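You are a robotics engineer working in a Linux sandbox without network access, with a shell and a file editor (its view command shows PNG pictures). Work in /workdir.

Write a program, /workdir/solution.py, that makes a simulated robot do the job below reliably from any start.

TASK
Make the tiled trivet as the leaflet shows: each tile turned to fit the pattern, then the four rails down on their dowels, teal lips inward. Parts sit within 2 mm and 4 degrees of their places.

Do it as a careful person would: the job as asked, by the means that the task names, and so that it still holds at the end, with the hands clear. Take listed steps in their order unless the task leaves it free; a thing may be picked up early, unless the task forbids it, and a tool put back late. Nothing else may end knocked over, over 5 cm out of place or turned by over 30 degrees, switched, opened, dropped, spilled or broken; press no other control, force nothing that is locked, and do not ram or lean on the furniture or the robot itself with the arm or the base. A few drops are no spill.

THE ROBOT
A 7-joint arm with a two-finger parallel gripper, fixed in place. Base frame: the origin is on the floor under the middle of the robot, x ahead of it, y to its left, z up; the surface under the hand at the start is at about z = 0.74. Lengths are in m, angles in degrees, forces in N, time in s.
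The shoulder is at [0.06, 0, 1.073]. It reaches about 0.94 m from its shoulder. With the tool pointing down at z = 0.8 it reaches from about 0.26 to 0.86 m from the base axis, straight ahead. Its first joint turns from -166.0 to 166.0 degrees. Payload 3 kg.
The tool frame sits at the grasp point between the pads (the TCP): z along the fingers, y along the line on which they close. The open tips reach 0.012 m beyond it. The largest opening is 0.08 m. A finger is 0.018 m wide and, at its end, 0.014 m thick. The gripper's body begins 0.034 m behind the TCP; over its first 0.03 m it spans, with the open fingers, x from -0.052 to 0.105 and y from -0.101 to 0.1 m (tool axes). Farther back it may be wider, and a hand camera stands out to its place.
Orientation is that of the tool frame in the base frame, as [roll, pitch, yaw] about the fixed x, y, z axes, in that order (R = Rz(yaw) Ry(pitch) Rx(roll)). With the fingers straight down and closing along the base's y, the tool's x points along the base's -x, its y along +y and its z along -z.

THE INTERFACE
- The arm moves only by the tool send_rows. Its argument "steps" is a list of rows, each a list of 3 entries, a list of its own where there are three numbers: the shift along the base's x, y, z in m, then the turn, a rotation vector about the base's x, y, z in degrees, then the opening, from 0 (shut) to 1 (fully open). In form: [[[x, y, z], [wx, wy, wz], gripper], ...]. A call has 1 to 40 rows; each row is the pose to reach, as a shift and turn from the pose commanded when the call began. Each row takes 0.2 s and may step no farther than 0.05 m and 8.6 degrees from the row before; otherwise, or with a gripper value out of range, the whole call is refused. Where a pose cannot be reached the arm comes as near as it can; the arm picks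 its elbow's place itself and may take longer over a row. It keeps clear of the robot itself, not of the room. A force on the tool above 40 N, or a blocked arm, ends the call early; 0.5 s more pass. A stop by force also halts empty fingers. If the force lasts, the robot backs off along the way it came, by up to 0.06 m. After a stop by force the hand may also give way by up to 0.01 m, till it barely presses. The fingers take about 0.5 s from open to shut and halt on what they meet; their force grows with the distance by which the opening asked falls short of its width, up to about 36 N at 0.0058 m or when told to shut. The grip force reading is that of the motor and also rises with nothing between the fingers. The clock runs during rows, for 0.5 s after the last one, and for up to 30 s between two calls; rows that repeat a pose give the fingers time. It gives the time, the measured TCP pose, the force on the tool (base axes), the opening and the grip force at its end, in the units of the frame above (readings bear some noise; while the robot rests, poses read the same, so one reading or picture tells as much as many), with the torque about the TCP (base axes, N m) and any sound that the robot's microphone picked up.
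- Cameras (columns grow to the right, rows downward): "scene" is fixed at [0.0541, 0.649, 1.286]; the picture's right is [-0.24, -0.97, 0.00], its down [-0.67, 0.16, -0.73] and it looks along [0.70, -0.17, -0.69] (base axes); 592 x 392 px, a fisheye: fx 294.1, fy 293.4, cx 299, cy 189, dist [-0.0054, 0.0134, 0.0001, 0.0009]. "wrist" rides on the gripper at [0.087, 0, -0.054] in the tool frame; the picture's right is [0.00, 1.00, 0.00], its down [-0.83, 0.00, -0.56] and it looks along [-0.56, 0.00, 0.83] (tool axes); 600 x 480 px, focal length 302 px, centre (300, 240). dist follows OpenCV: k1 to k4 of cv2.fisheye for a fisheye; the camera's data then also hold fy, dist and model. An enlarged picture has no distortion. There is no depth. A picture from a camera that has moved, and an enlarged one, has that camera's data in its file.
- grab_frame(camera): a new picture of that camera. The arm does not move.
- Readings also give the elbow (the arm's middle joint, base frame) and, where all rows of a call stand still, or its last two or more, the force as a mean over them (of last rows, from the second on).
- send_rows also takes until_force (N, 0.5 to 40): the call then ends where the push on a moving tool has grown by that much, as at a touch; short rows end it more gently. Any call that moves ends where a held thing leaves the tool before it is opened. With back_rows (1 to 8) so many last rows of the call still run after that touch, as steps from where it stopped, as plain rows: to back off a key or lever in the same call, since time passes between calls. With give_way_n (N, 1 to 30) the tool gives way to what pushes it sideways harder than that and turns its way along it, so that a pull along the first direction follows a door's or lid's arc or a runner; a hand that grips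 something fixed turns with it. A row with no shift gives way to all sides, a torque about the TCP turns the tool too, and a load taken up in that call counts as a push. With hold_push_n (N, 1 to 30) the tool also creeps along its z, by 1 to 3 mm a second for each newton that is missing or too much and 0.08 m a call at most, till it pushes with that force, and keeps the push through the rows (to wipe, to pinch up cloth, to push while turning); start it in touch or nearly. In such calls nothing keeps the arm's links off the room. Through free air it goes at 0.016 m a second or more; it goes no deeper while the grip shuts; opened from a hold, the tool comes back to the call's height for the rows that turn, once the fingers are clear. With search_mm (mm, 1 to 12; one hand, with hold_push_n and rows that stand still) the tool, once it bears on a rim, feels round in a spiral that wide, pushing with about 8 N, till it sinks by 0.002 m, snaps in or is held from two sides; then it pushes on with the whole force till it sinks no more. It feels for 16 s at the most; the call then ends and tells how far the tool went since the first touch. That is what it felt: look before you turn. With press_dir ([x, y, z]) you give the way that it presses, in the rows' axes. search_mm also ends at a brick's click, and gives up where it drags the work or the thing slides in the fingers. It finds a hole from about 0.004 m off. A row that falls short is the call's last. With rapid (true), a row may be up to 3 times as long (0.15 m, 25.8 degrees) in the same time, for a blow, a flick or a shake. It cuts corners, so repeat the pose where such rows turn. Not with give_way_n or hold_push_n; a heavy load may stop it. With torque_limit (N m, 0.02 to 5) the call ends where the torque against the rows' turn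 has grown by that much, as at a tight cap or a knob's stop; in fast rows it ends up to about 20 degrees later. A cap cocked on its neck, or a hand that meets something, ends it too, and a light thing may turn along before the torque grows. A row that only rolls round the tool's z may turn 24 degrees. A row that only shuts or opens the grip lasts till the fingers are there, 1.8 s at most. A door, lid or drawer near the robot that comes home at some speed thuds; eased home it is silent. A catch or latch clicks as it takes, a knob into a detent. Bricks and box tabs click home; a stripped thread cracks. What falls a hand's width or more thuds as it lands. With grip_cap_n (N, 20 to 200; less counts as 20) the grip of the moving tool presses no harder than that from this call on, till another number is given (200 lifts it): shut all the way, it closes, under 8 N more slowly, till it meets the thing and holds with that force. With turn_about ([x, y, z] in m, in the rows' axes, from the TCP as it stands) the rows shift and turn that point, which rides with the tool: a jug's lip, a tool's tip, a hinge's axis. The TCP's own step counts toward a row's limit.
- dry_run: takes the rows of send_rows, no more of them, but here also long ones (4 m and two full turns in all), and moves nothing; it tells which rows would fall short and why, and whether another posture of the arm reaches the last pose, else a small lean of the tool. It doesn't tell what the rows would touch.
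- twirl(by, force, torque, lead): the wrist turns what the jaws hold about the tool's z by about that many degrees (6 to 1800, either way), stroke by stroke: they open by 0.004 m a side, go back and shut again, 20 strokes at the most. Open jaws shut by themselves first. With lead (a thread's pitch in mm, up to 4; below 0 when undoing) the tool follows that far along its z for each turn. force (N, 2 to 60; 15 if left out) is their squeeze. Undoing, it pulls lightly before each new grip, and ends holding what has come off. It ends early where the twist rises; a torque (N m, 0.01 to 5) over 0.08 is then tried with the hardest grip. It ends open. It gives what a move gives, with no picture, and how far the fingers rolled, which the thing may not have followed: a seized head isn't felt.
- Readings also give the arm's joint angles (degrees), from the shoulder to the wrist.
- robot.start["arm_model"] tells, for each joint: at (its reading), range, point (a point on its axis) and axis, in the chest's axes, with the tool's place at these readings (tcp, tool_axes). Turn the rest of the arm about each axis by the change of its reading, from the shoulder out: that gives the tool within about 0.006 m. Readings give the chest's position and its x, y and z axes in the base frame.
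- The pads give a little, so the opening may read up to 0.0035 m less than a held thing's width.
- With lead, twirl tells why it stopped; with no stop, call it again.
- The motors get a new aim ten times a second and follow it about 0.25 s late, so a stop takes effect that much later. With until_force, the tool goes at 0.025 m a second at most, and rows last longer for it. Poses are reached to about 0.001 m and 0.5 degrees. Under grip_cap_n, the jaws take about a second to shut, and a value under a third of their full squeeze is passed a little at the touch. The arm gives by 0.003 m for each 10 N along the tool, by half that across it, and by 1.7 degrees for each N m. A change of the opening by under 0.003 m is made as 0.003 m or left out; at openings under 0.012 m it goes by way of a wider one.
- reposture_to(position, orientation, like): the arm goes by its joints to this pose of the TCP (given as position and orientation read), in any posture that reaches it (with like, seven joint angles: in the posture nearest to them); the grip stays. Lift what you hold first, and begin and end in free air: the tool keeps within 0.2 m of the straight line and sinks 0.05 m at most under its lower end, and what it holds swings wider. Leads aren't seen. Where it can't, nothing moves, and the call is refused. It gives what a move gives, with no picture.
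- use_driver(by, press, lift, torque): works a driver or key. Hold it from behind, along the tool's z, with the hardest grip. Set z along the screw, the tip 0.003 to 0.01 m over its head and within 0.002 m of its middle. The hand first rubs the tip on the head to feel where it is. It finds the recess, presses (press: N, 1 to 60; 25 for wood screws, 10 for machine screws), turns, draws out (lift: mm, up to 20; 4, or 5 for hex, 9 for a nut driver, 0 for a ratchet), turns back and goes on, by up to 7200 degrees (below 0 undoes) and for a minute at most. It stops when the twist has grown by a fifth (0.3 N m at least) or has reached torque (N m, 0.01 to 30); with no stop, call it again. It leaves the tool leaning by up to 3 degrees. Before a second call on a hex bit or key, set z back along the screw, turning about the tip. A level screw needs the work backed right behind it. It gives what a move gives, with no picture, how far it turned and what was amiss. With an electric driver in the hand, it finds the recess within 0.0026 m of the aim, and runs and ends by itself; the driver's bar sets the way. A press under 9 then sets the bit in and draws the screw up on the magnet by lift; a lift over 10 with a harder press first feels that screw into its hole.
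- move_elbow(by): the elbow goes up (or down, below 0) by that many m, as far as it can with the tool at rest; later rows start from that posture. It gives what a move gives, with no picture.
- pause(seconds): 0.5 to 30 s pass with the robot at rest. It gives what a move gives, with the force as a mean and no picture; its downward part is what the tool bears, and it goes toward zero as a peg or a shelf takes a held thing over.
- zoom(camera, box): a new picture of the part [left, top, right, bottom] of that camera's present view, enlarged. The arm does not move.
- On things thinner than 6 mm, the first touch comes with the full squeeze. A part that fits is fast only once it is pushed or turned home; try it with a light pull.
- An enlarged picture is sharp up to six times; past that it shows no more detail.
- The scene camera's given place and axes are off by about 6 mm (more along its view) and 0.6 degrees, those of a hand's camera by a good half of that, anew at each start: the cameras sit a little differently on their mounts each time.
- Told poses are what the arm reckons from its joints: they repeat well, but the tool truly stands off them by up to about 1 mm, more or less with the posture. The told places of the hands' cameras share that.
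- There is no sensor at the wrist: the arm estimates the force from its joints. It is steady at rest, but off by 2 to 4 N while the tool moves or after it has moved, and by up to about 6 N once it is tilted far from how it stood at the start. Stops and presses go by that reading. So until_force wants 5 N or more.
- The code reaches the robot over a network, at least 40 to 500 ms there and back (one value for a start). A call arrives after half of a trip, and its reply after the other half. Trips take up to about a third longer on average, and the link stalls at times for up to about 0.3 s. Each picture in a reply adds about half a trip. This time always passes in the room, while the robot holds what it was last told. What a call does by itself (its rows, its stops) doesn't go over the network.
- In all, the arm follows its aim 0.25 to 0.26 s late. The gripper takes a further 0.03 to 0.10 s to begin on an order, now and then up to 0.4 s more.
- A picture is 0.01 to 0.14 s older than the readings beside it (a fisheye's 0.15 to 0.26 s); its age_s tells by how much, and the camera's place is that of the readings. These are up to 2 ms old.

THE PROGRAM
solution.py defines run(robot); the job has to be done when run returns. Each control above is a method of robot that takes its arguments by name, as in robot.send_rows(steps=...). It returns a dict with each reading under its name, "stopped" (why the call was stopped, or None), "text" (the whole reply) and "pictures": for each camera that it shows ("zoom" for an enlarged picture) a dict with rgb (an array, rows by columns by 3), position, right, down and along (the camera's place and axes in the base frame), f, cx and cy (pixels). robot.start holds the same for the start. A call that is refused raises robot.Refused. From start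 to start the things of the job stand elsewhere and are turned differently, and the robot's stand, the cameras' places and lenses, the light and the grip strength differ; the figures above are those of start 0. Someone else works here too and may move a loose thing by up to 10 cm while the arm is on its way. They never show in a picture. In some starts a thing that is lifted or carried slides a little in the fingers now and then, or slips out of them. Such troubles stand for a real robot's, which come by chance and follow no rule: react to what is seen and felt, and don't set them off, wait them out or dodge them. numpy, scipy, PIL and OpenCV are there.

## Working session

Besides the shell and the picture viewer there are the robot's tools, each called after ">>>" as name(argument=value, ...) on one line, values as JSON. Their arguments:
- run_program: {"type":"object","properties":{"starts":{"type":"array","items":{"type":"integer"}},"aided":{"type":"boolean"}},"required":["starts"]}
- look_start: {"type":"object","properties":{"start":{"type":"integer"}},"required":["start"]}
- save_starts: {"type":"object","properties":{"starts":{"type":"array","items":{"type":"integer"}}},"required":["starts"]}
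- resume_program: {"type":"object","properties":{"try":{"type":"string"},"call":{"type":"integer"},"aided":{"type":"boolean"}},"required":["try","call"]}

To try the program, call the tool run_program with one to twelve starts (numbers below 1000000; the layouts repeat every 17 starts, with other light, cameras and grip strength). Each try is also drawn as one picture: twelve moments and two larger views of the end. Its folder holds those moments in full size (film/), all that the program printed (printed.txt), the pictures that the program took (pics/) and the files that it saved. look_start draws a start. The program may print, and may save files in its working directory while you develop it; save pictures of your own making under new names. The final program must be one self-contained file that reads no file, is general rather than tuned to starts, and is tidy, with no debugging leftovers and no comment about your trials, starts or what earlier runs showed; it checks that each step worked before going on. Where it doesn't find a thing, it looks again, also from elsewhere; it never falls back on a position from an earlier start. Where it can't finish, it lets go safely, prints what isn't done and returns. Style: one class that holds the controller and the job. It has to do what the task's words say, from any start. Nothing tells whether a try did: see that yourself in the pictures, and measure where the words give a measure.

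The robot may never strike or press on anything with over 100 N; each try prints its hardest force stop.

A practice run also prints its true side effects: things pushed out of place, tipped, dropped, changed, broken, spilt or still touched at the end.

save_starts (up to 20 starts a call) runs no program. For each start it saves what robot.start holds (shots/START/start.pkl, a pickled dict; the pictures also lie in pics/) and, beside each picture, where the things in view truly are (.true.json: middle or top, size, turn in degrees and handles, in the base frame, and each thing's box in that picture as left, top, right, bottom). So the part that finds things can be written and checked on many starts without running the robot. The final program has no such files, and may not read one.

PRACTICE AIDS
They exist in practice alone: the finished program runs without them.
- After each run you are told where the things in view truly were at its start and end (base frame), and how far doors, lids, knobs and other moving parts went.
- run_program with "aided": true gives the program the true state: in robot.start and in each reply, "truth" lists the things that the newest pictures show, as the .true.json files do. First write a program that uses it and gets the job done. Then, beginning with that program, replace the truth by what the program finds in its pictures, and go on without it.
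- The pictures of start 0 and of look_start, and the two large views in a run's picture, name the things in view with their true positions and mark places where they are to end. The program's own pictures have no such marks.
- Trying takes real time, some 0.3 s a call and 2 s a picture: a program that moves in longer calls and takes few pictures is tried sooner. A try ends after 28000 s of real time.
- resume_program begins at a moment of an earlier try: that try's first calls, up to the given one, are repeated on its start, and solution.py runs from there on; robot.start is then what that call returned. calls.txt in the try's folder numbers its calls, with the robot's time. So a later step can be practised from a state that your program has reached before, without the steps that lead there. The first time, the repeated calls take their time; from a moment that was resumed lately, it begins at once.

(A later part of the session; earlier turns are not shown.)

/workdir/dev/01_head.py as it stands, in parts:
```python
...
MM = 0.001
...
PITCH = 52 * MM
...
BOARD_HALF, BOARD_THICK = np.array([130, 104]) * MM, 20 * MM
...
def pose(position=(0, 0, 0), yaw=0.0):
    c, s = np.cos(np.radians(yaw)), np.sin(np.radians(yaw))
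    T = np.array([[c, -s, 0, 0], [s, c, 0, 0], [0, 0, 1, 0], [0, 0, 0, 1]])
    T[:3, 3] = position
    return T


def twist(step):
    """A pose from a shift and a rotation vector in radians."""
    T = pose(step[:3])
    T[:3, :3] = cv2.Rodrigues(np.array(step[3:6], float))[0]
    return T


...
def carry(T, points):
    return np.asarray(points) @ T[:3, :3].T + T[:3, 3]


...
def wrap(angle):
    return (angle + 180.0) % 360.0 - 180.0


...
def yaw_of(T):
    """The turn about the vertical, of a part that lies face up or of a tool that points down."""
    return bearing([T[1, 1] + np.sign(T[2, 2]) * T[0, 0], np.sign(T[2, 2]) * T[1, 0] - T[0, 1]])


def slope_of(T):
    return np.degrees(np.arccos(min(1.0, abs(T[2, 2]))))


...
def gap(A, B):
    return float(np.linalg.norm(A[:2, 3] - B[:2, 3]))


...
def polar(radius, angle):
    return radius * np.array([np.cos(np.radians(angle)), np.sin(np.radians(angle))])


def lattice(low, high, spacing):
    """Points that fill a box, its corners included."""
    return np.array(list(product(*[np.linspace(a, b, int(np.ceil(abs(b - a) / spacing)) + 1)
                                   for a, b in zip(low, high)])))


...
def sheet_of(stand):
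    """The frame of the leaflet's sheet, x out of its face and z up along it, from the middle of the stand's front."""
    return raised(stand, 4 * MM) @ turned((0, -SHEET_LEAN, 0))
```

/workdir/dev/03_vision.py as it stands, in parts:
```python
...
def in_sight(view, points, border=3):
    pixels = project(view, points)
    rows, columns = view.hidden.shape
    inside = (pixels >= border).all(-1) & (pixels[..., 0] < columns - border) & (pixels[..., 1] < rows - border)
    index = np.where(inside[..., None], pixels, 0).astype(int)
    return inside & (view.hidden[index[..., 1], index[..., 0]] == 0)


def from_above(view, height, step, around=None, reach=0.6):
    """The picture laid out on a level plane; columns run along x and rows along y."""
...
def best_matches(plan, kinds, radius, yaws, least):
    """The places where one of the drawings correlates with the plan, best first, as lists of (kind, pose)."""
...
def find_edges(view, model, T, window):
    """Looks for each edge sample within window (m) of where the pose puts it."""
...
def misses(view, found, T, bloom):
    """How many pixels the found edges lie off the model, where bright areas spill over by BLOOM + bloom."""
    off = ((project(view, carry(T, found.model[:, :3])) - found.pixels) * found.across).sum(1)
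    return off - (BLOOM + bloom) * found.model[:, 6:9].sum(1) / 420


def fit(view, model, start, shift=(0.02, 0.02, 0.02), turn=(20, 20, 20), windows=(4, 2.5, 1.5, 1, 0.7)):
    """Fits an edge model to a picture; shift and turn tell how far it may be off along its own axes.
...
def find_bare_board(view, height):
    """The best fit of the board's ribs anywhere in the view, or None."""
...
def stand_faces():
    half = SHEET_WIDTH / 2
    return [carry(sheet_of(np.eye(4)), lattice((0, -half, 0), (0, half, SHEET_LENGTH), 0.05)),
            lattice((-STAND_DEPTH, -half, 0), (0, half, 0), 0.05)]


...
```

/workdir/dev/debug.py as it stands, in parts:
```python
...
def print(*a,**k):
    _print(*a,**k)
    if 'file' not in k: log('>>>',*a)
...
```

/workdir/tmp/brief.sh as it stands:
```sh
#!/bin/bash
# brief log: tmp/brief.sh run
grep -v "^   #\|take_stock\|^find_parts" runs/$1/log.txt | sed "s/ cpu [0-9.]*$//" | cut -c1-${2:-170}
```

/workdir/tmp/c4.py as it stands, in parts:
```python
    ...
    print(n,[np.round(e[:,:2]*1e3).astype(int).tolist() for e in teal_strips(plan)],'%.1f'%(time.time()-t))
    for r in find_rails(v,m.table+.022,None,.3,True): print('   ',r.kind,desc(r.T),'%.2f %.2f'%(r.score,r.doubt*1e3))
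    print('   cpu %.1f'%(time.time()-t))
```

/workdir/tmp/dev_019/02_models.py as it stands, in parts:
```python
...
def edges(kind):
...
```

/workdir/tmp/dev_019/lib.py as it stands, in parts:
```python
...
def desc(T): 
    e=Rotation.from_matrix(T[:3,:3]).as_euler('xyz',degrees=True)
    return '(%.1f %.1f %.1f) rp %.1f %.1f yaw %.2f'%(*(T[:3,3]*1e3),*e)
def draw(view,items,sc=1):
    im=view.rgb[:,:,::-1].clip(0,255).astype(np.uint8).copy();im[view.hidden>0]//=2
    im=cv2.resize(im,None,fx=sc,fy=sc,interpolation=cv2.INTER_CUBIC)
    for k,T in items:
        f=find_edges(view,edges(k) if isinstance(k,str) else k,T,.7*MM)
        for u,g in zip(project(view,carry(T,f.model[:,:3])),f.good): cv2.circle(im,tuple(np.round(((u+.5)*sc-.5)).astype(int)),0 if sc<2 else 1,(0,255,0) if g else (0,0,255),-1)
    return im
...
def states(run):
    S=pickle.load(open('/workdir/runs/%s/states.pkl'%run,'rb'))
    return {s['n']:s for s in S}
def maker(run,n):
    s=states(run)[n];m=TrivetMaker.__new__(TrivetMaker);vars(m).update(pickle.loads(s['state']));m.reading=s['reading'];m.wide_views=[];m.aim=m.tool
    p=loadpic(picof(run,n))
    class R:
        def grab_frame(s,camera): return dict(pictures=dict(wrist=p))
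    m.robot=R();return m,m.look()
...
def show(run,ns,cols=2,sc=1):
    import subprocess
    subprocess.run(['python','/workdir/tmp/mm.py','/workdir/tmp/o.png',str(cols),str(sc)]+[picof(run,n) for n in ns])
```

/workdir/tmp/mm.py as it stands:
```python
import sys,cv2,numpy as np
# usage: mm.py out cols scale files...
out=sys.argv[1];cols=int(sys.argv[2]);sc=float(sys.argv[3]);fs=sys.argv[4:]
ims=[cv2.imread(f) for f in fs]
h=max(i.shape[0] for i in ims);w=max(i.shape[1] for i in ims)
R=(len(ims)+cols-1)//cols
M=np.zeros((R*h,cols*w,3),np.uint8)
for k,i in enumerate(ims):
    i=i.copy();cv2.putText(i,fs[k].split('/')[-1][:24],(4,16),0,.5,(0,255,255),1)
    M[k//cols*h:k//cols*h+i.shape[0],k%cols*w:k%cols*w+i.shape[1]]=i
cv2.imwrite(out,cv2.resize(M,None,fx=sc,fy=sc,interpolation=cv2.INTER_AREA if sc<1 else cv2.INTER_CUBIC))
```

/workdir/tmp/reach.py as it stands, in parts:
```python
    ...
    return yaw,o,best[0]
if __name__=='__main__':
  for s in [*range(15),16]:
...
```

```bash
cd /workdir; tmp/brief.sh 022_start61 170 | head -48
```

```text
survey ('(512.3 558.8 752.8 | -0.0 -0.0 135.07)', '(581.8 114.7 740.0 | 0.0 0.0 44.99)')
find_board (True, '(513.2 546.9 750.7 | -0.0 0.0 135.04)')
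go_by_joints ('(549.7 516.6 895.9 | y140 s0)', array([ 47.,  40.,   0.,  87.,   0.,  54., -94.]), np.float64(0.02))
calibrate [1.97 0.23 2.18] [ 0.32 -0.45 -0.15] (508.6 551.4 750.7 | 0.0 0.0 135.09) 0.776122169245756
calibrate_camera (array([ 1.95,  5.51, -5.67]), array([ 0.32, -0.45, -0.15]), '(508.6 551.4 760.2 | 0.0 0.0 135.09)')
choose ('yellow tile', '(684.4 192.1 768.4 | 0.0 0.0 132.26)', 'grip', '(0.0 0.0 7.3 | y-0 s0)', 'cost 0.5 q [  17.   43.    0.  102.    0.   35. -115.]')
take ('(676.5 204.5 759.7 | 0.0 0.0 132.83)', 'grip', '(-0.4 0.0 7.3 | 179.8 0.1 179.97)')
measure_grip (True, '(-0.4 0.7 7.3 | 179.6 0.4 179.98)')
   boardfit score 0.57 support 0.51 n 173 doubt 0.18
   boardfit score 0.58 support 0.50 n 173 doubt 0.15
measure_board (False, '(508.6 551.4 760.2 | 0.0 0.0 135.09)')
measure_grip (True, '(-0.4 0.7 7.3 | 179.7 0.5 179.97)')
   boardfit score 0.27 support 0.12 n 215 doubt 0.14
   boardfit score 0.57 support 0.47 n 206 doubt 0.14
measure_board (False, '(508.6 551.4 760.2 | 0.0 0.0 135.09)')
measure_grip (True, '(-0.5 0.7 7.4 | 179.6 0.4 179.92)')
   boardfit score 0.16 support 0.05 n 218 doubt 0.18
   boardfit score 0.18 support 0.06 n 217 doubt 0.16
measure_board (False, '(508.6 551.4 760.2 | 0.0 0.0 135.09)')
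measure_grip (True, '(-0.5 0.7 7.4 | 179.7 0.5 179.94)')
   boardfit score 0.22 support 0.14 n 186 doubt 0.25
   boardfit score 0.24 support 0.12 n 186 doubt 0.21
measure_board (False, '(508.6 551.4 760.2 | 0.0 0.0 135.09)')
measure_grip (True, '(-0.5 0.7 7.4 | 179.6 0.3 179.93)')
   boardfit score 0.36 support 0.27 n 143 doubt 0.17
   boardfit score 0.73 support 0.65 n 142 doubt 0.13
measure_board (True, '(509.6 551.7 762.7 | 0.0 0.0 135.10)')
measure_grip (True, '(-0.3 0.7 7.3 | 179.6 0.2 179.96)')
   boardfit score 0.19 support 0.12 n 168 doubt 0.16
   boardfit score 0.61 support 0.54 n 166 doubt 0.13
measure_board (False, '(509.6 551.7 762.7 | 0.0 0.0 135.10)')
measure_grip (True, '(-0.5 0.7 7.4 | 179.7 0.4 179.96)')
   boardfit score 0.18 support 0.05 n 212 doubt 0.16
   boardfit score 0.30 support 0.21 n 207 doubt 0.13
measure_board (False, '(509.6 551.7 762.7 | 0.0 0.0 135.10)')
measure_grip (True, '(-0.6 0.7 7.4 | 179.6 0.4 179.92)')
   boardfit score 0.29 support 0.22 n 217 doubt 0.16
   boardfit score 0.27 support 0.20 n 216 doubt 0.16
measure_board (False, '(509.6 551.7 762.7 | 0.0 0.0 135.10)')
measure_grip (True, '(-0.5 0.7 7.4 | 179.6 0.5 179.93)')
   boardfit score 0.16 support 0.07 n 186 doubt 0.22
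   boardfit score 0.16 support 0.08 n 185 doubt 0.21
measure_board (False, '(509.6 551.7 762.7 | 0.0 0.0 135.10)')
measure_grip (True, '(-0.5 0.7 7.4 | 179.7 0.4 179.92)')
   boardfit score 0.70 support 0.66 n 142 doubt 0.14
measure_board (True, '(509.5 551.9 763.0 | 0.0 0.0 135.11)')
measure_grip (True, '(-0.4 0.7 7.3 | 179.6 0.4 179.89)')
   boardfit score 0.27 support 0.14 n 166 doubt 0.14
```

```bash
cd /workdir; for r in 022_start61 022_start57; do f=$(ls runs/$r/pics/*wrist.json | head -1); cat $f | tr -d ' \n' | cut -c1-600; echo; done; grep -n "#" runs/022_start61/log.txt | sed -n 1,32p | cut -c1-150| sed 's/ q\[[^]]*\]//'; python - <<'E'
exec(open('/workdir/dev/lib.py').read())
ns=list(states('022_start61'));print(ns[:16])
show('022_start61',ns[3:12],3,.66)
E
```

```text
{"position":[0.3989,0.0047,1.0776],"right":[-0.0023,1.0,-0.0007],"down":[0.8276,0.0023,0.5613],"along":[0.5613,0.0007,-0.8276],"f":301.5,"cx":300.0,"cy":240.0,"age_s":0.024}

{"position":[0.3251,0.109,1.065],"right":[0.0036,1.0,-0.0009],"down":[0.8265,-0.0024,0.5629],"along":[0.5629,-0.0027,-0.8265],"f":301.5,"cx":300.0,"cy":240.0,"age_s":0.027}

1:   #1 t2 send_rows n7 d[  0.    0.  224.3] w[0. 0. 0.] g1.00  -> [ 483.6    5.3 1249.9] F[-0.9, 0.0, -0.2] w0.0800  
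2:   #2 t5 send_rows n9 d[-140.7  277.9    0. ] w[-4.7 11.4 44.8] g1.00  -> [ 342.7  283.5 1249.6] F[0.2, -0.8, -0.7] w
3:   #3 grab_frame
4:   #4 t8 send_rows n9 d[ 117.4 -282.9    0.3] w[ -0.1   0.  -44.9] g1.00  -> [ 460.9   -0.9 1250.1] F[0.3, -0.1, 0.0]
5:   #5 grab_frame
6:   #6 t11 send_rows n9 d[-117.7 -281.9   -0.1] w[  0.2  -0.2 -44.8] g1.00  -> [ 342.2 -282.  1250.3] F[0.0, 0.0, 0.5]
7:   #7 grab_frame
9:   #8 t26 send_rows n25 d[ 153.1  854.6 -306.9] w[2.  2.5 6. ] g0.00  -> [495.9 572.5 943.3] F[0.9, -0.5, -0.5] w0.0000  
10:   #9 grab_frame
12:   #10 t30 send_rows n4 d[-19.    4.8 -47.1] w[ -9.4 -11.8  -0.7] g0.00  -> [476.9 577.3 896.6] F[0.3, -0.6, 0.1] w0
13:   #11 grab_frame
14:   #12 t34 send_rows n14 d[  6.1 -66.8  -0.4] w[ 0.1 -0.2 89.9] g0.00  -> [483.3 510.8 896.3] F[-0.3, -0.4, 0.7] w0.
15:   #13 grab_frame
16:   #14 t37 reposture_to  -> [516.1 507.2 878.4] F[0.4, 0.5, -0.5] w0.0000  
17:   #15 t39 reposture_to  -> [549.3 517.3 896.1] F[-0.6, -0.5, -1.0] w0.0000  
19:   #16 grab_frame
20:   #17 t43 send_rows n14 d[-5.7 66.4 -0.1] w[ 0.1  0.1 90. ] g0.00  -> [544.5 582.8 896.3] F[0.1, 1.2, -0.2] 
21:   #18 grab_frame
22:   #19 t45 send_rows n5 d[-29.2 -33.7 -66.8] w[ 0.1 -0.3  0.2] g0.00  -> [514.9 549.1 829.2] F[0.2, -0.6, 0.5
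23:   #20 grab_frame
24:   #21 t49 send_rows n14 d[ 0.6 -3.6  0.3] w[ -0.1   0.1 -90.2] g0.00  -> [515.2 546.1 829.7] F[0.2, 0.3, 0.8] w0.00
25:   #22 grab_frame
27:   #23 t52 send_rows n4 d[ 12.1 -12.6 -47. ] w[-0.  -0.1  0. ] g0.00  -> [527.7 533.  782.1] F[0.0, -1.3, -0.4] w0.0
28:   #24 t54 send_rows n19 d[ -0.4   0.  -35.7] w[-0. -0. -0.] g0.00 {'until_force': 7} -> [527.7 533.4 772.2] F[0.0, 
29:   #25 t55 send_rows n2 d[-0.7 -0.4 20.5] w[-0.1 -0.1 -0. ] g0.00  -> [527.2 532.2 792.7] F[-0.1, -0.2, -0.9] w0.000
34:   #26 t82 send_rows n10 d[-217.7  103.7  133.1] w[ 11.6  10.  -19. ] g0.00  -> [309.1 636.9 925.8] F[0.2, 0.6, 0.5]
35:   #27 grab_frame
37:   #28 t90 send_rows n15 d[ 382.3 -382.1   45.9] w[-26.3 -14.1  -6.7] g0.00  -> [692.1 254.  971.7] F[0.1, 0.4, -1.0
38:   #29 grab_frame
42:   #30 t96 send_rows n7 d[  -6.9  -62.  -157.9] w[12.3  8.1 17.9] g0.70  -> [684.6 192.  813.6] F[0.8, -1.3, 
43:   #31 grab_frame
45:   #32 t99 send_rows n4 d[ -7.8  12.6 -34.7] w[0.  0.2 0.5] g0.70  -> [676.9 205.5 778.9] F[0.5, -0.1, 0.0] w
[3, 5, 7, 9, 11, 13, 16, 18, 20, 22, 27, 29, 31, 36, 38, 40]
```

View /workdir/tmp/o.png

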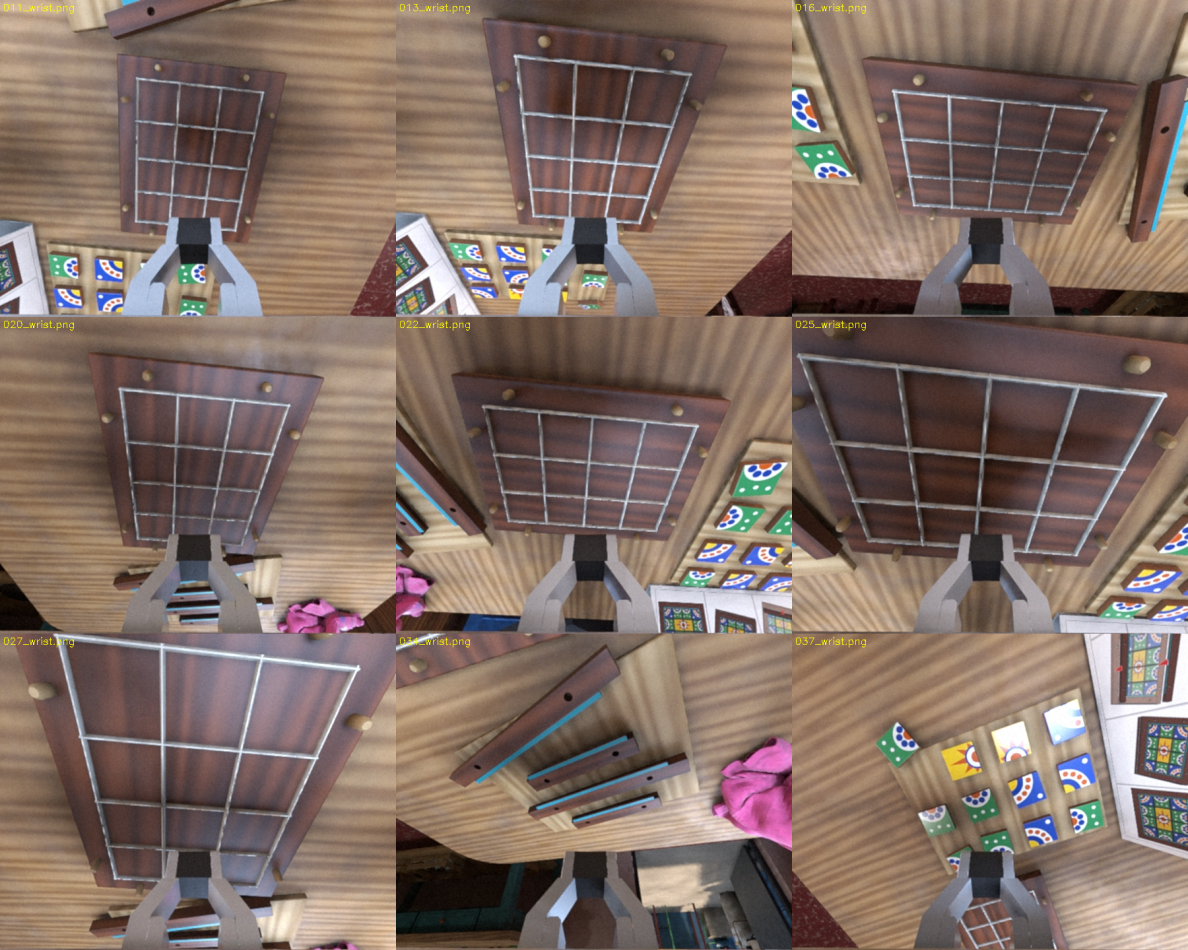

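```bash
cd /workdir; cat > tmp/c8.py <<'E'
exec(open('/workdir/dev/lib.py').read())
def calviews(run):
    S=states(run);ns=[n for n in S if not pickle.loads(S[n]['state'])['mount'].any() and pickle.loads(S[n]['state'])['board'] is not None]
    out=[maker(run,n) for n in ns]
    out=[(m,v) for m,v in out if slope_of(m.tool)<2]
    return out[-1][0].board,[v for m,v in out[-6:]]
def proj2(view,points):
    local=(np.asarray(points)-view.camera[:3,3])@view.camera[:3,:3]
    u=local[...,:2]/np.maximum(local[...,2:],1e-3);k=getattr(view,'k',(0,0,0,0))
    return u*(1+k[0]+k[1]*(u**2).sum(-1,keepdims=True))*view.f+view.centre+np.array(k[2:])*100
project=proj2
def cal(views,board,free):
    sight=[]
    for view in views:
        view.camera=view.told;view.k=(0,0,0,0)
        own=fit(view,edges('grid'),board,(.02,.02,.005),(1,1,5),(10,6,4,2))
        own=fit(view,edges('board'),own.T,(.02,.02,.01),(1,1,5),(3,2,1.2,.8))
        if not any(free): print('     own',desc(own.T),'%.2f %.2f'%(own.score,own.support))
        sight.append(find_edges(view,edges('board'),own.T,.8*MM))
    def B(x): return pose(board[:3,3]+(x[6],x[7],0),yaw_of(board)+np.degrees(x[8]))
    def res(x,split=False):
        for v in views: v.camera=v.told@twist(x[:6]);v.k=x[10:]*free
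        r=[misses(v,f,B(x),x[9])[f.good] for v,f in zip(views,sight)]
        return r if split else np.concatenate(r)
    x=least_squares(res,np.zeros(14),x_scale=[1e-3]*9+[1]+[1e-2]*4,loss='soft_l1',f_scale=.5).x
    print('  ',free,np.round(x[:3]*1e3,1),np.round(np.degrees(x[3:6]),2),'k',np.round(x[10:]*free,4),'bloom %.2f'%x[9],[round(float(np.percentile(abs(r),70)),2) for r in res(x,True)])
if __name__=='__main__':
  for run in sys.argv[1:]:
    b,views=calviews(run);print(run,desc(b),len(views))
    for free in ([0,0,0,0],[1,0,0,0],[1,1,0,0],[1,1,1,1]): cal(views,b,np.array(free))
E
python tmp/c8.py 022_start61 022_start57
```

```text
022_start61 (513.2 546.9 750.7) rp -0.0 0.0 yaw 135.04 6
     own (514.8 545.3 752.9) rp -0.2 0.3 yaw 135.16 0.91 0.89
     own (508.1 551.5 753.1) rp -0.1 -0.2 yaw 135.25 0.60 0.54
     own (512.5 547.8 753.3) rp 0.6 -0.3 yaw 135.22 0.67 0.57
     own (508.7 552.2 753.3) rp 0.4 0.5 yaw 135.27 0.58 0.49
     own (507.9 551.9 752.9) rp 0.4 0.5 yaw 135.24 0.54 0.46
     own (513.5 547.6 753.0) rp 0.5 -0.3 yaw 135.22 0.63 0.58
   [0 0 0 0] [2.  0.2 2.2] [ 0.32 -0.45 -0.15] k [0. 0. 0. 0.] bloom 0.29 [6.14, 0.82, 0.67, 0.68, 0.76, 0.56]
   [1 0 0 0] [2.  0.2 2.1] [ 0.3  -0.45 -0.15] k [0.0005 0.     0.     0.    ] bloom 0.29 [6.15, 0.82, 0.66, 0.67, 0.76, 0.56]
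   [1 1 0 0] [2.  0.2 1.9] [ 0.31 -0.45 -0.16] k [0.0009 0.0018 0.     0.    ] bloom 0.32 [6.15, 0.81, 0.65, 0.68, 0.75, 0.59]
   [1 1 1 1] [ 2.  -0.5  1.7] [ 0.45 -0.16 -0.54] k [ 0.0019  0.0017  0.0161 -0.0187] bloom 0.32 [6.57, 0.84, 0.67, 0.68, 0.67, 0.58]
022_start57 (701.8 -20.8 758.7) rp 0.0 0.0 yaw 89.89 5
     own (702.2 -21.2 758.5) rp 0.2 0.5 yaw 89.67 0.95 0.93
     own (701.0 -18.2 758.9) rp -0.6 0.2 yaw 89.69 0.96 0.92
     own (698.4 -19.4 758.7) rp -0.2 -0.5 yaw 89.72 0.96 0.93
     own (697.9 -20.1 758.5) rp -0.1 -0.7 yaw 89.70 0.90 0.90
     own (700.5 -17.8 758.5) rp -0.7 0.0 yaw 89.68 0.94 0.92
   [0 0 0 0] [-3.2 -0.7 -1. ] [0.24 0.55 0.11] k [0. 0. 0. 0.] bloom -0.20 [0.3, 0.23, 0.23, 0.41, 0.42]
   [1 0 0 0] [-3.2 -0.8 -1.6] [0.22 0.55 0.12] k [0.0035 0.     0.     0.    ] bloom -0.16 [0.33, 0.21, 0.23, 0.35, 0.36]
   [1 1 0 0] [-3.2 -0.8 -1.4] [0.21 0.54 0.12] k [ 0.0029 -0.0016  0.      0.    ] bloom -0.17 [0.32, 0.23, 0.22, 0.35, 0.35]
   [1 1 1 1] [-3.2 -0.9 -1.1] [0.35 0.5  0.16] k [ 0.002  -0.0018 -0.002  -0.0094] bloom -0.15 [0.3, 0.25, 0.23, 0.33, 0.32]
```

```bash
cd /workdir; cat > tmp/c9.py <<'E'
__name__='x';exec(open('/workdir/tmp/c8.py').read())
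b,views=calviews('022_start61')
ims=[]
for i,view in enumerate(views):
    g=fit(view,edges('grid'),b,(.02,.02,.005),(1,1,5),(10,6,4,2))
    own=fit(view,edges('board'),g.T,(.02,.02,.01),(1,1,5),(3,2,1.2,.8))
    s=find_bare_board(view,.76)
    print(i,desc(g.T),'%.2f'%g.score,'|',desc(own.T),'%.2f'%own.score,'|',s and (desc(s.T),round(s.score,2)))
    if i in(1,4): ims.append(draw(view,[('board',own.T)],2)[:700,100:1100])
cv2.imwrite('tmp/o.png',cv2.resize(np.hstack(ims),None,fx=.8,fy=.8,interpolation=cv2.INTER_AREA))
E
python tmp/c9.py
```

```text
0 (514.7 545.3 752.5) rp -0.2 0.8 yaw 135.18 0.75 | (514.8 545.3 752.9) rp -0.2 0.3 yaw 135.16 0.91 | None
1 (508.7 552.1 752.9) rp 0.2 -0.3 yaw 135.26 0.41 | (508.1 551.5 753.1) rp -0.1 -0.2 yaw 135.25 0.60 | ('(514.5 558.1 753.7) rp -0.0 -0.0 yaw 135.09', 0.74)
2 (512.9 547.5 753.1) rp 0.5 -0.4 yaw 135.14 0.46 | (512.5 547.8 753.3) rp 0.6 -0.3 yaw 135.22 0.67 | ('(502.6 557.7 754.0) rp 0.0 -0.0 yaw 135.23', 0.74)
3 (508.4 551.7 752.7) rp 0.3 0.3 yaw 135.16 0.47 | (508.7 552.2 753.3) rp 0.4 0.5 yaw 135.27 0.58 | None
4 (507.4 551.1 752.1) rp 0.0 0.4 yaw 134.79 0.26 | (507.9 551.9 752.9) rp 0.4 0.5 yaw 135.24 0.54 | None
5 (512.8 548.0 752.2) rp 0.4 -0.4 yaw 135.11 0.35 | (513.5 547.6 753.0) rp 0.5 -0.3 yaw 135.22 0.63 | None
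```

View /workdir/tmp/o.png

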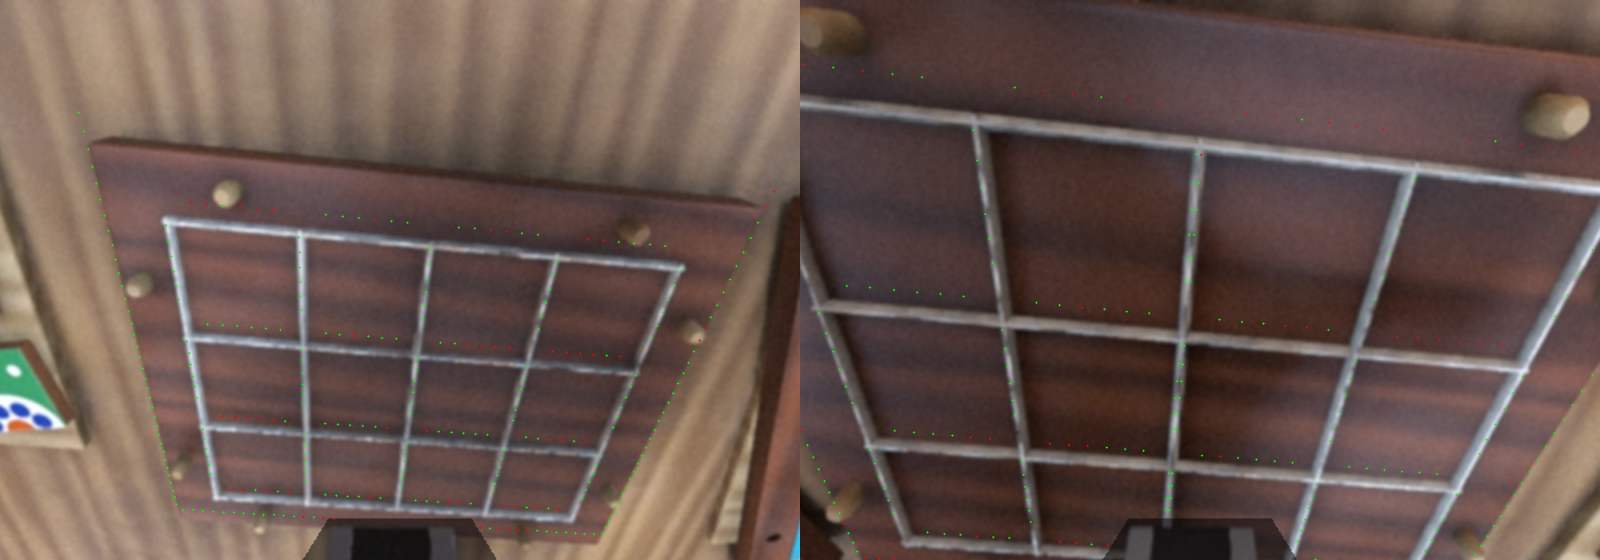

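```bash
cd /workdir; grep -H "^calibrate_camera" runs/01[5-9]*/log.txt runs/02*/log.txt | sed 's/runs.//; s/.log.txt:calibrate_camera//; s/array//g; s/cpu.*//; s/  */ /g' | cut -c1-110; grep -h "^find_parts" runs/022_start58/log.txt runs/022_start57/log.txt | cut -c1-70;  grep -h "^survey" runs/022_start57/log.txt; python - <<'E'
exec(open('/workdir/dev/lib.py').read())
ims=[]
for n in (3,5,7):
    m,v=maker('022_start58',n)
    st=pickle.loads(list(states('022_start58').values())[-1]['state'])['stand']
    im=v.rgb[:,:,::-1].clip(0,255).astype(np.uint8).copy()
    for f in stand_faces():
        for u in project(v,carry(st,f)): cv2.circle(im,tuple(np.clip(u,-999,999).astype(int)),2,(0,0,255),-1)
    ims.append(im)
cv2.imwrite('/workdir/tmp/o.png',cv2.resize(np.hstack(ims),None,fx=.8,fy=.8,interpolation=cv2.INTER_AREA))
E
```

```text
015_start13 (([-0.55, 1.72, -0.75]), ([0.22, 0.11, 0.29]), '(699.7 80.6 760.1 | 0.0 0.0 90.00)') 
016_start0 (([-1.61, 0.34, -0.53]), ([-0.06, -0.11, -0.08]), '(544.6 516.0 760.4 | 0.0 0.0 135.11)') 
016_start1 (([1.56, 0.63, 2.13]), ([ 0.06, 0.13, -0.66]), '(700.0 -20.7 760.4 | 0.0 0.0 89.93)') 
016_start2 (([ 1.71, -1.42, 3.43]), ([ 0.11, 0.12, -0. ]), '(699.9 -18.5 760.7 | 0.0 0.0 90.22)') 
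017_start35 (([-2.3 , -3.09, -0.09]), ([-0.04, 0.23, -0.1 ]), '(700.8 -20.7 761.1 | 0.0 0.0 89.91)') 
017_start36 (([1.36, 0.18, 0.68]), ([ 0.38, -0.1 , -0.1 ]), '(699.2 -19.6 759.6 | 0.0 0.0 89.98)') 
017_start38 (([ 2.12, 0.92, -0.76]), ([-0.05, -0.08, 0.04]), '(473.9 586.5 759.8 | 0.0 0.0 135.05)') 
017_start43 (([-1.05, 2.43, 4.46]), ([ 0.09, 0.83, -0.33]), '(579.9 480.4 761.0 | 0.0 0.0 135.27)') 
018_start30 (([ 1.46, -2.93, -1.57]), ([ 0.12, -0.15, -0.2 ]), '(700.3 79.8 760.4 | 0.0 0.0 89.82)') 
019_start53 (([-0.06, 0.88, 6.3 ]), ([ 0.14, -0.23, -0.06]), '(700.5 -20.3 760.2 | 0.0 0.0 89.89)') 
019_start55 (([ 1.13, 1.44, -1.4 ]), ([-0.05, 0.26, -0.34]), '(473.8 586.7 760.3 | 0.0 0.0 135.37)') 
019_start56 (([-0.48, -0.89, -1.44]), ([-0.27, 0.17, -0.13]), '(700.0 29.7 759.9 | 0.0 0.0 90.06)') 
019_start60 (([-0.38, 1.09, 1.65]), ([-0.26, -0.39, 0.1 ]), '(580.7 479.6 759.9 | 0.0 0.0 135.06)') 
019_start63 (([ 1.41, 2.2 , -5.92]), ([-0.16, 0.15, 0.33]), '(699.6 -69.4 759.4 | 0.0 0.0 90.10)') 
019_start65 (([-4.04, -3.76, 0.84]), ([-0.05, 0.38, -0.31]), '(579.5 481.2 760.7 | 0.0 0.0 135.22)') 
021_start51 (([ 2.87, -2.12, -3.78]), ([ 0.08, -0.18, 0.18]), '(545.1 515.9 760.2 | 0.0 0.0 135.01)') 
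021_start54 (([0.02, 2.37, 4.82]), ([-0.23, -0.48, 0.22]), '(699.7 80.5 760.5 | 0.0 0.0 89.85)') 
022_start57 (([-3.19, 0.46, -2.79]), ([0.24, 0.55, 0.11]), '(700.3 -20.2 760.8 | 0.0 0.0 89.90)') 
022_start58 (([2.25, 1.33, 4.78]), ([0.22, 0.11, 0.47]), '(699.8 -20.8 760.1 | 0.0 0.0 89.59)') 
022_start59 (([ 0.69, 0.77, -6.16]), ([-0.06, -0.08, 0.08]), '(699.8 29.0 759.6 | 0.0 0.0 89.97)') 
022_start61 (([ 1.95, 5.51, -5.67]), ([ 0.32, -0.45, -0.15]), '(508.6 551.4 760.2 | 0.0 0.0 135.09)') 
find_parts ('(448.0 -102.9 740.1 | 0.0 0.0 108.04)', 'bl(480.2 -318.6 
find_parts ('(442.0 -374.9 740.8 | 0.0 0.0 0.21)', 'gr(760.7 -238.7 75
survey ('(702.9 -22.8 760.0 | -0.0 0.0 89.93)', '(442.9 -376.9 740.0 | 0.0 0.0 0.27)') cpu 8.4
```

View /workdir/tmp/o.png

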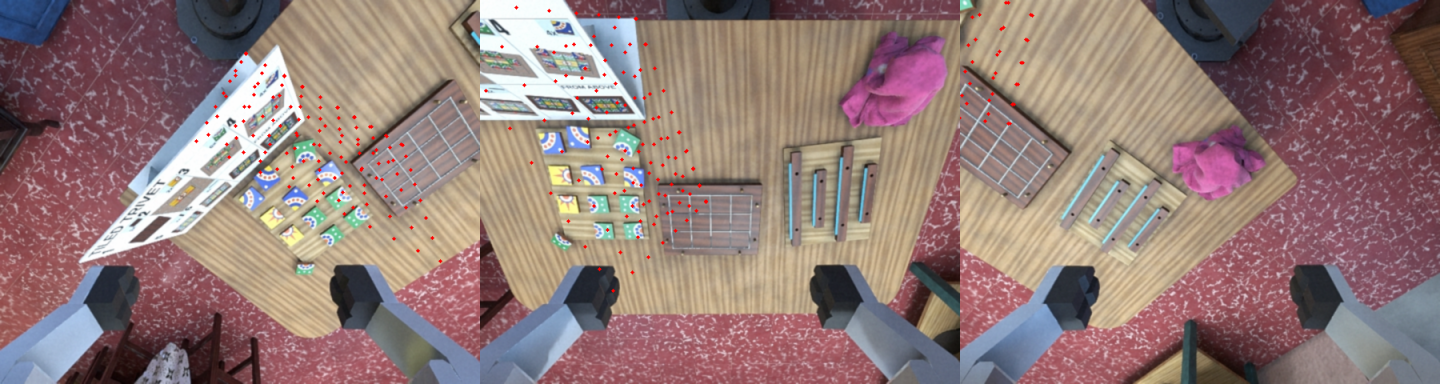

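```bash
cd /workdir; cat > tmp/d1.py <<'E'
exec(open('/workdir/dev/lib.py').read())
import os
out={}
for d in sorted(glob.glob('/workdir/runs/01[5-9]*')+glob.glob('/workdir/runs/02[1-9]*')):
    run=d.split('/')[-1]
    if not os.path.exists(d+'/states.pkl'): continue
    S=states(run);ns=list(S);last=pickle.loads(S[ns[-1]]['state'])
    if last['stand'] is None or not last['mount'].any(): continue
    wide=[maker(run,n)[1] for n in ns[:3]]
    b0=[pickle.loads(S[n]['state'])['board'] for n in ns if pickle.loads(S[n]['state'])['mount'].any()][0]
    stand=last['stand'] if run!='022_start58' else pose((.442,-.375,.74),0)
    ring=carry(b0,[(*polar(.19,a),-BOARD_THICK) for a in range(0,360,5)])
    sheet=carry(sheet_of(stand),lattice((0,-.2,.01),(0,.2,.29),.01))
    def col(v,P): 
        c,r=project(v,P[in_sight(v,P)]).astype(int).T;return v.rgb[r,c]
    w=np.vstack([col(v,ring) for v in wide]);p=np.vstack([col(v,sheet) for v in wide]);p=p[p.sum(1)>np.percentile(p.sum(1),55)]
    rat=lambda c:np.round(np.percentile(c.min(1)/c.max(1),[10,50,90]),2)
    print(run,'wood',np.median(w,0).round(),rat(w),'paper',np.median(p,0).round(),rat(p),len(p),desc(stand)[:14],'%.1f'%yaw_of(stand))
    out[run]=dict(views=wide,board=b0,stand=stand,mount=last['mount'])
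pickle.dump(out,open('/workdir/tmp/wide.pkl','wb'))
E
python tmp/d1.py
```

```text
015_start13 wood [128. 103.  83.] [0.61 0.65 0.7 ] paper [187. 182. 185.] [0.95 0.97 0.98] 976 (441.3 -275.6  0.0
015_start2 wood [168. 147. 117.] [0.64 0.67 0.76] paper [225. 223. 224.] [0.97 0.98 0.99] 831 (442.7 -378.3  0.0
016_start0 wood [184. 151. 128.] [0.66 0.7  0.77] paper [227. 219. 232.] [0.92 0.94 0.97] 1305 (609.4 85.1 74 45.8
016_start1 wood [143. 109.  82.] [0.54 0.57 0.6 ] paper [188. 172. 164.] [0.85 0.88 0.91] 833 (439.4 -376.0  -0.0
016_start2 wood [168. 142. 114.] [0.64 0.67 0.75] paper [224. 222. 224.] [0.92 0.98 0.99] 794 (230.3 -357.4  168.9
017_start35 wood [187. 147. 112.] [0.57 0.59 0.63] paper [251. 240. 232.] [0.91 0.93 0.95] 828 (440.1 -375.7  0.3
017_start36 wood [136. 114.  95.] [0.65 0.68 0.75] paper [189. 188. 195.] [0.94 0.96 0.98] 836 (440.8 -375.5  -0.1
017_start38 wood [124.  98.  79.] [0.59 0.64 0.73] paper [173. 168. 173.] [0.92 0.96 0.97] 1271 (539.0 155.1 7 45.7
017_start43 wood [157. 126. 101.] [0.62 0.64 0.76] paper [195. 184. 185.] [0.89 0.94 0.97] 1306 (646.3 51.7 74 46.0
018_start30 wood [134. 100.  82.] [0.57 0.62 0.69] paper [231. 214. 221.] [0.91 0.93 0.95] 971 (440.9 -276.3  -0.3
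019_start53 wood [151. 119. 103.] [0.63 0.66 0.75] paper [214. 201. 212.] [0.92 0.94 0.95] 835 (440.1 -375.5  0.2
019_start55 wood [142. 113.  94.] [0.63 0.66 0.73] paper [206. 197. 203.] [0.94 0.96 0.97] 1280 (539.6 154.1 7 45.7
019_start56 wood [147. 112.  84.] [0.55 0.57 0.6 ] paper [191. 178. 169.] [0.87 0.89 0.91] 900 (440.6 -326.3  0.1
019_start60 wood [162. 124.  96.] [0.55 0.58 0.78] paper [219. 202. 193.] [0.82 0.88 0.92] 1320 (647.4 45.5 73 45.6
019_start63 wood [154. 120.  99.] [0.6  0.63 0.71] paper [208. 197. 202.] [0.94 0.95 0.96] 754 (440.0 -426.7  0.5
019_start65 wood [135. 107.  88.] [0.62 0.65 0.69] paper [166. 158. 162.] [0.92 0.95 0.96] 1299 (647.4 49.9 74 45.7
021_start51 wood [157. 127. 109.] [0.64 0.68 0.74] paper [206. 200. 207.] [0.93 0.96 0.97] 1314 (612.7 83.2 74 45.2
021_start54 wood [137. 113.  92.] [0.61 0.66 0.71] paper [197. 191. 199.] [0.94 0.95 0.96] 970 (440.9 -275.5  -0.1
022_start57 wood [141. 118.  97.] [0.66 0.69 0.73] paper [186. 188. 196.] [0.92 0.95 0.97] 835 (442.0 -374.9  0.2
022_start58 wood [181. 163. 137.] [0.74 0.76 0.8 ] paper [247. 254. 254.] [0.94 0.98 1.  ] 835 (442.0 -375.0  0.0
022_start59 wood [138. 113.  96.] [0.65 0.7  0.76] paper [203. 200. 215.] [0.92 0.93 0.95] 905 (440.9 -323.0  0.5
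022_start61 wood [155. 131. 111.] [0.65 0.71 0.76] paper [220. 216. 226.] [0.92 0.95 0.97] 1285 (582.2 116.6 7 45.0
```

```bash
cd /workdir; cat > tmp/d2.py <<'E'
exec(open('/workdir/dev/lib.py').read())
from multiprocessing import Pool
cv2.setNumThreads(1)
W=pickle.load(open('/workdir/tmp/wide.pkl','rb'))
def cands(view,height):
    def best(starts, windows):
        fits = [fit(view, edges("grid"), start, (0.02, 0.02, 0.01), (0.5, 0.5, 10), windows) for start in starts]
        return max(fits, key=lambda seen: seen.support * seen.share ** 0.3)
    plan = from_above(view, height, 5 * MM)
    jogs = [pose(shift) for shift in lattice((-0.012, -0.012, 0), (0.012, 0.012, 0), 0.013)]
    pockets = [pose((i * PITCH, j * PITCH, 0)) for i in (-1, 0, 1) for j in (-1, 0, 1)]
    pockets += [pose((i * PITCH, j * PITCH, 0), 90) for i in (-0.5, 0.5) for j in (-0.5, 0.5)]
    for (_, start), in best_matches(plan, ["board"], 0.14, range(0, 180, 3), 0.3)[:3] if plan else []:
        grid = best([start @ jog for jog in jogs], (8, 5, 3))
        seen = best([grid.T @ pocket for pocket in pockets], (4, 3, 2, 1.5))
        b=fit(view,edges('board'),seen.T,(.02,.02,.01),(1,1,5),(3,2,1.2,.8))
        yield seen,b
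def job(run):
    S=states(run);s=run[4:]+' '
    for n in list(S)[:5]:
        m,v=maker(run,n);v.camera=v.told;s+=' | '
        for seen,b in cands(v,.76):
            ok=gap(seen.T,W[run]['board'])<.022 and abs(wrap(2*(yaw_of(seen.T)-yaw_of(W[run]['board']))))<6
            if ok or seen.support>.45: s+='%s%.2f/%.2f/%.2f '%('' if ok else 'X',seen.support,seen.share,b.support)
    return s
with Pool(2) as P:
    for s in P.map(job,list(W)): print(s)
E
time OMP_NUM_THREADS=1 python tmp/d2.py
```

```text
start13  | 0.98/0.67/0.96  | 0.90/1.00/0.80  | 0.99/1.00/0.93  | 0.96/0.93/0.85  | 0.86/0.94/0.87 
start2  | 0.99/0.85/0.99  | 0.88/1.00/0.82  | 0.56/0.98/0.60  | 0.92/0.94/0.94  | 0.85/0.95/0.93 
start0  |  | 0.99/0.72/0.96  | 0.94/1.00/0.88  | 0.92/1.00/0.90  | 0.78/1.00/0.90 
start1  | 0.52/0.85/0.50  | 0.88/1.00/0.82  | 0.99/0.98/0.95  | 0.92/0.94/0.95  | 0.84/0.95/0.92 
start2  | 0.99/0.85/0.99  | 0.94/1.00/0.86  | 0.56/0.98/0.59  | 0.93/0.93/0.94  | 0.84/0.95/0.93 
start35  | 0.52/0.88/0.51  | 0.89/1.00/0.78  | 0.61/0.99/0.67  | 0.95/0.93/0.84  | 0.80/0.94/0.84 
start36  | 0.99/0.86/0.99  | 0.97/1.00/0.88  | 0.99/0.97/0.93  | 0.95/0.94/0.92  | 0.87/0.95/0.92 
start38  | 0.96/1.00/0.91  |  |  | 0.89/0.92/0.94  | 0.78/0.93/0.95 
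start43  | 0.81/1.00/0.75  | 0.99/0.94/0.92  |  | 0.72/1.00/0.91  | 0.76/0.93/0.94 
start30  | 1.00/0.63/0.96  | 0.85/1.00/0.78  | 0.99/1.00/0.95  | 0.92/0.92/0.88  | 0.81/0.94/0.85 
start53  | 0.99/0.96/0.96  | 0.91/1.00/0.81  | 0.99/0.84/0.97  | 0.90/0.94/0.87  | 0.88/0.95/0.90 
start55  | 0.99/1.00/0.85  |  |  | 0.88/0.92/0.93  | 0.77/0.93/0.93 
start56  | 0.99/0.99/0.94  | 0.57/1.00/0.63  |  | 0.78/1.00/0.94  | 0.84/0.95/0.86 
start60  | 0.96/1.00/0.85  | 0.99/0.90/0.95  |  | 0.92/0.91/0.90  | 0.76/0.94/0.96 
start63  | 0.98/0.67/0.98  | 0.94/1.00/0.89  | 0.98/1.00/0.92  | 0.91/0.91/0.90  | 0.82/0.94/0.91 
start65  | 0.94/1.00/0.89  | 0.99/0.93/0.97  |  | 0.88/0.91/0.94  | 0.73/0.93/0.96 
start51  | 0.70/1.00/0.80  |  |  | 0.91/0.91/0.93  | 0.74/0.93/0.95 
start54  | 0.99/1.00/0.97  | 0.94/1.00/0.87  | 0.99/0.56/0.97  | 0.82/0.93/0.94  | 0.72/0.96/0.90 
start57  | 1.00/0.85/1.00  | 0.99/1.00/0.93  | 0.99/0.99/0.96  | 0.91/0.94/0.97  | 0.79/0.94/0.93 
start58  | 0.70/0.99/0.81  | 0.56/1.00/0.63  | 0.57/0.84/0.58  | 0.98/0.75/0.83  | 0.83/0.83/0.92 
start59  | 0.99/0.87/0.97  | 0.95/1.00/0.86  | 0.99/1.00/0.97  | 0.94/0.93/0.91  | 0.81/0.94/0.93 
start61  | 0.88/1.00/0.80  | X0.88/0.59/0.78  |  | 0.87/0.90/0.86  | 0.77/0.92/0.89 
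real	1m10.576s
user	2m5.834s
sys	0m0.753s
```

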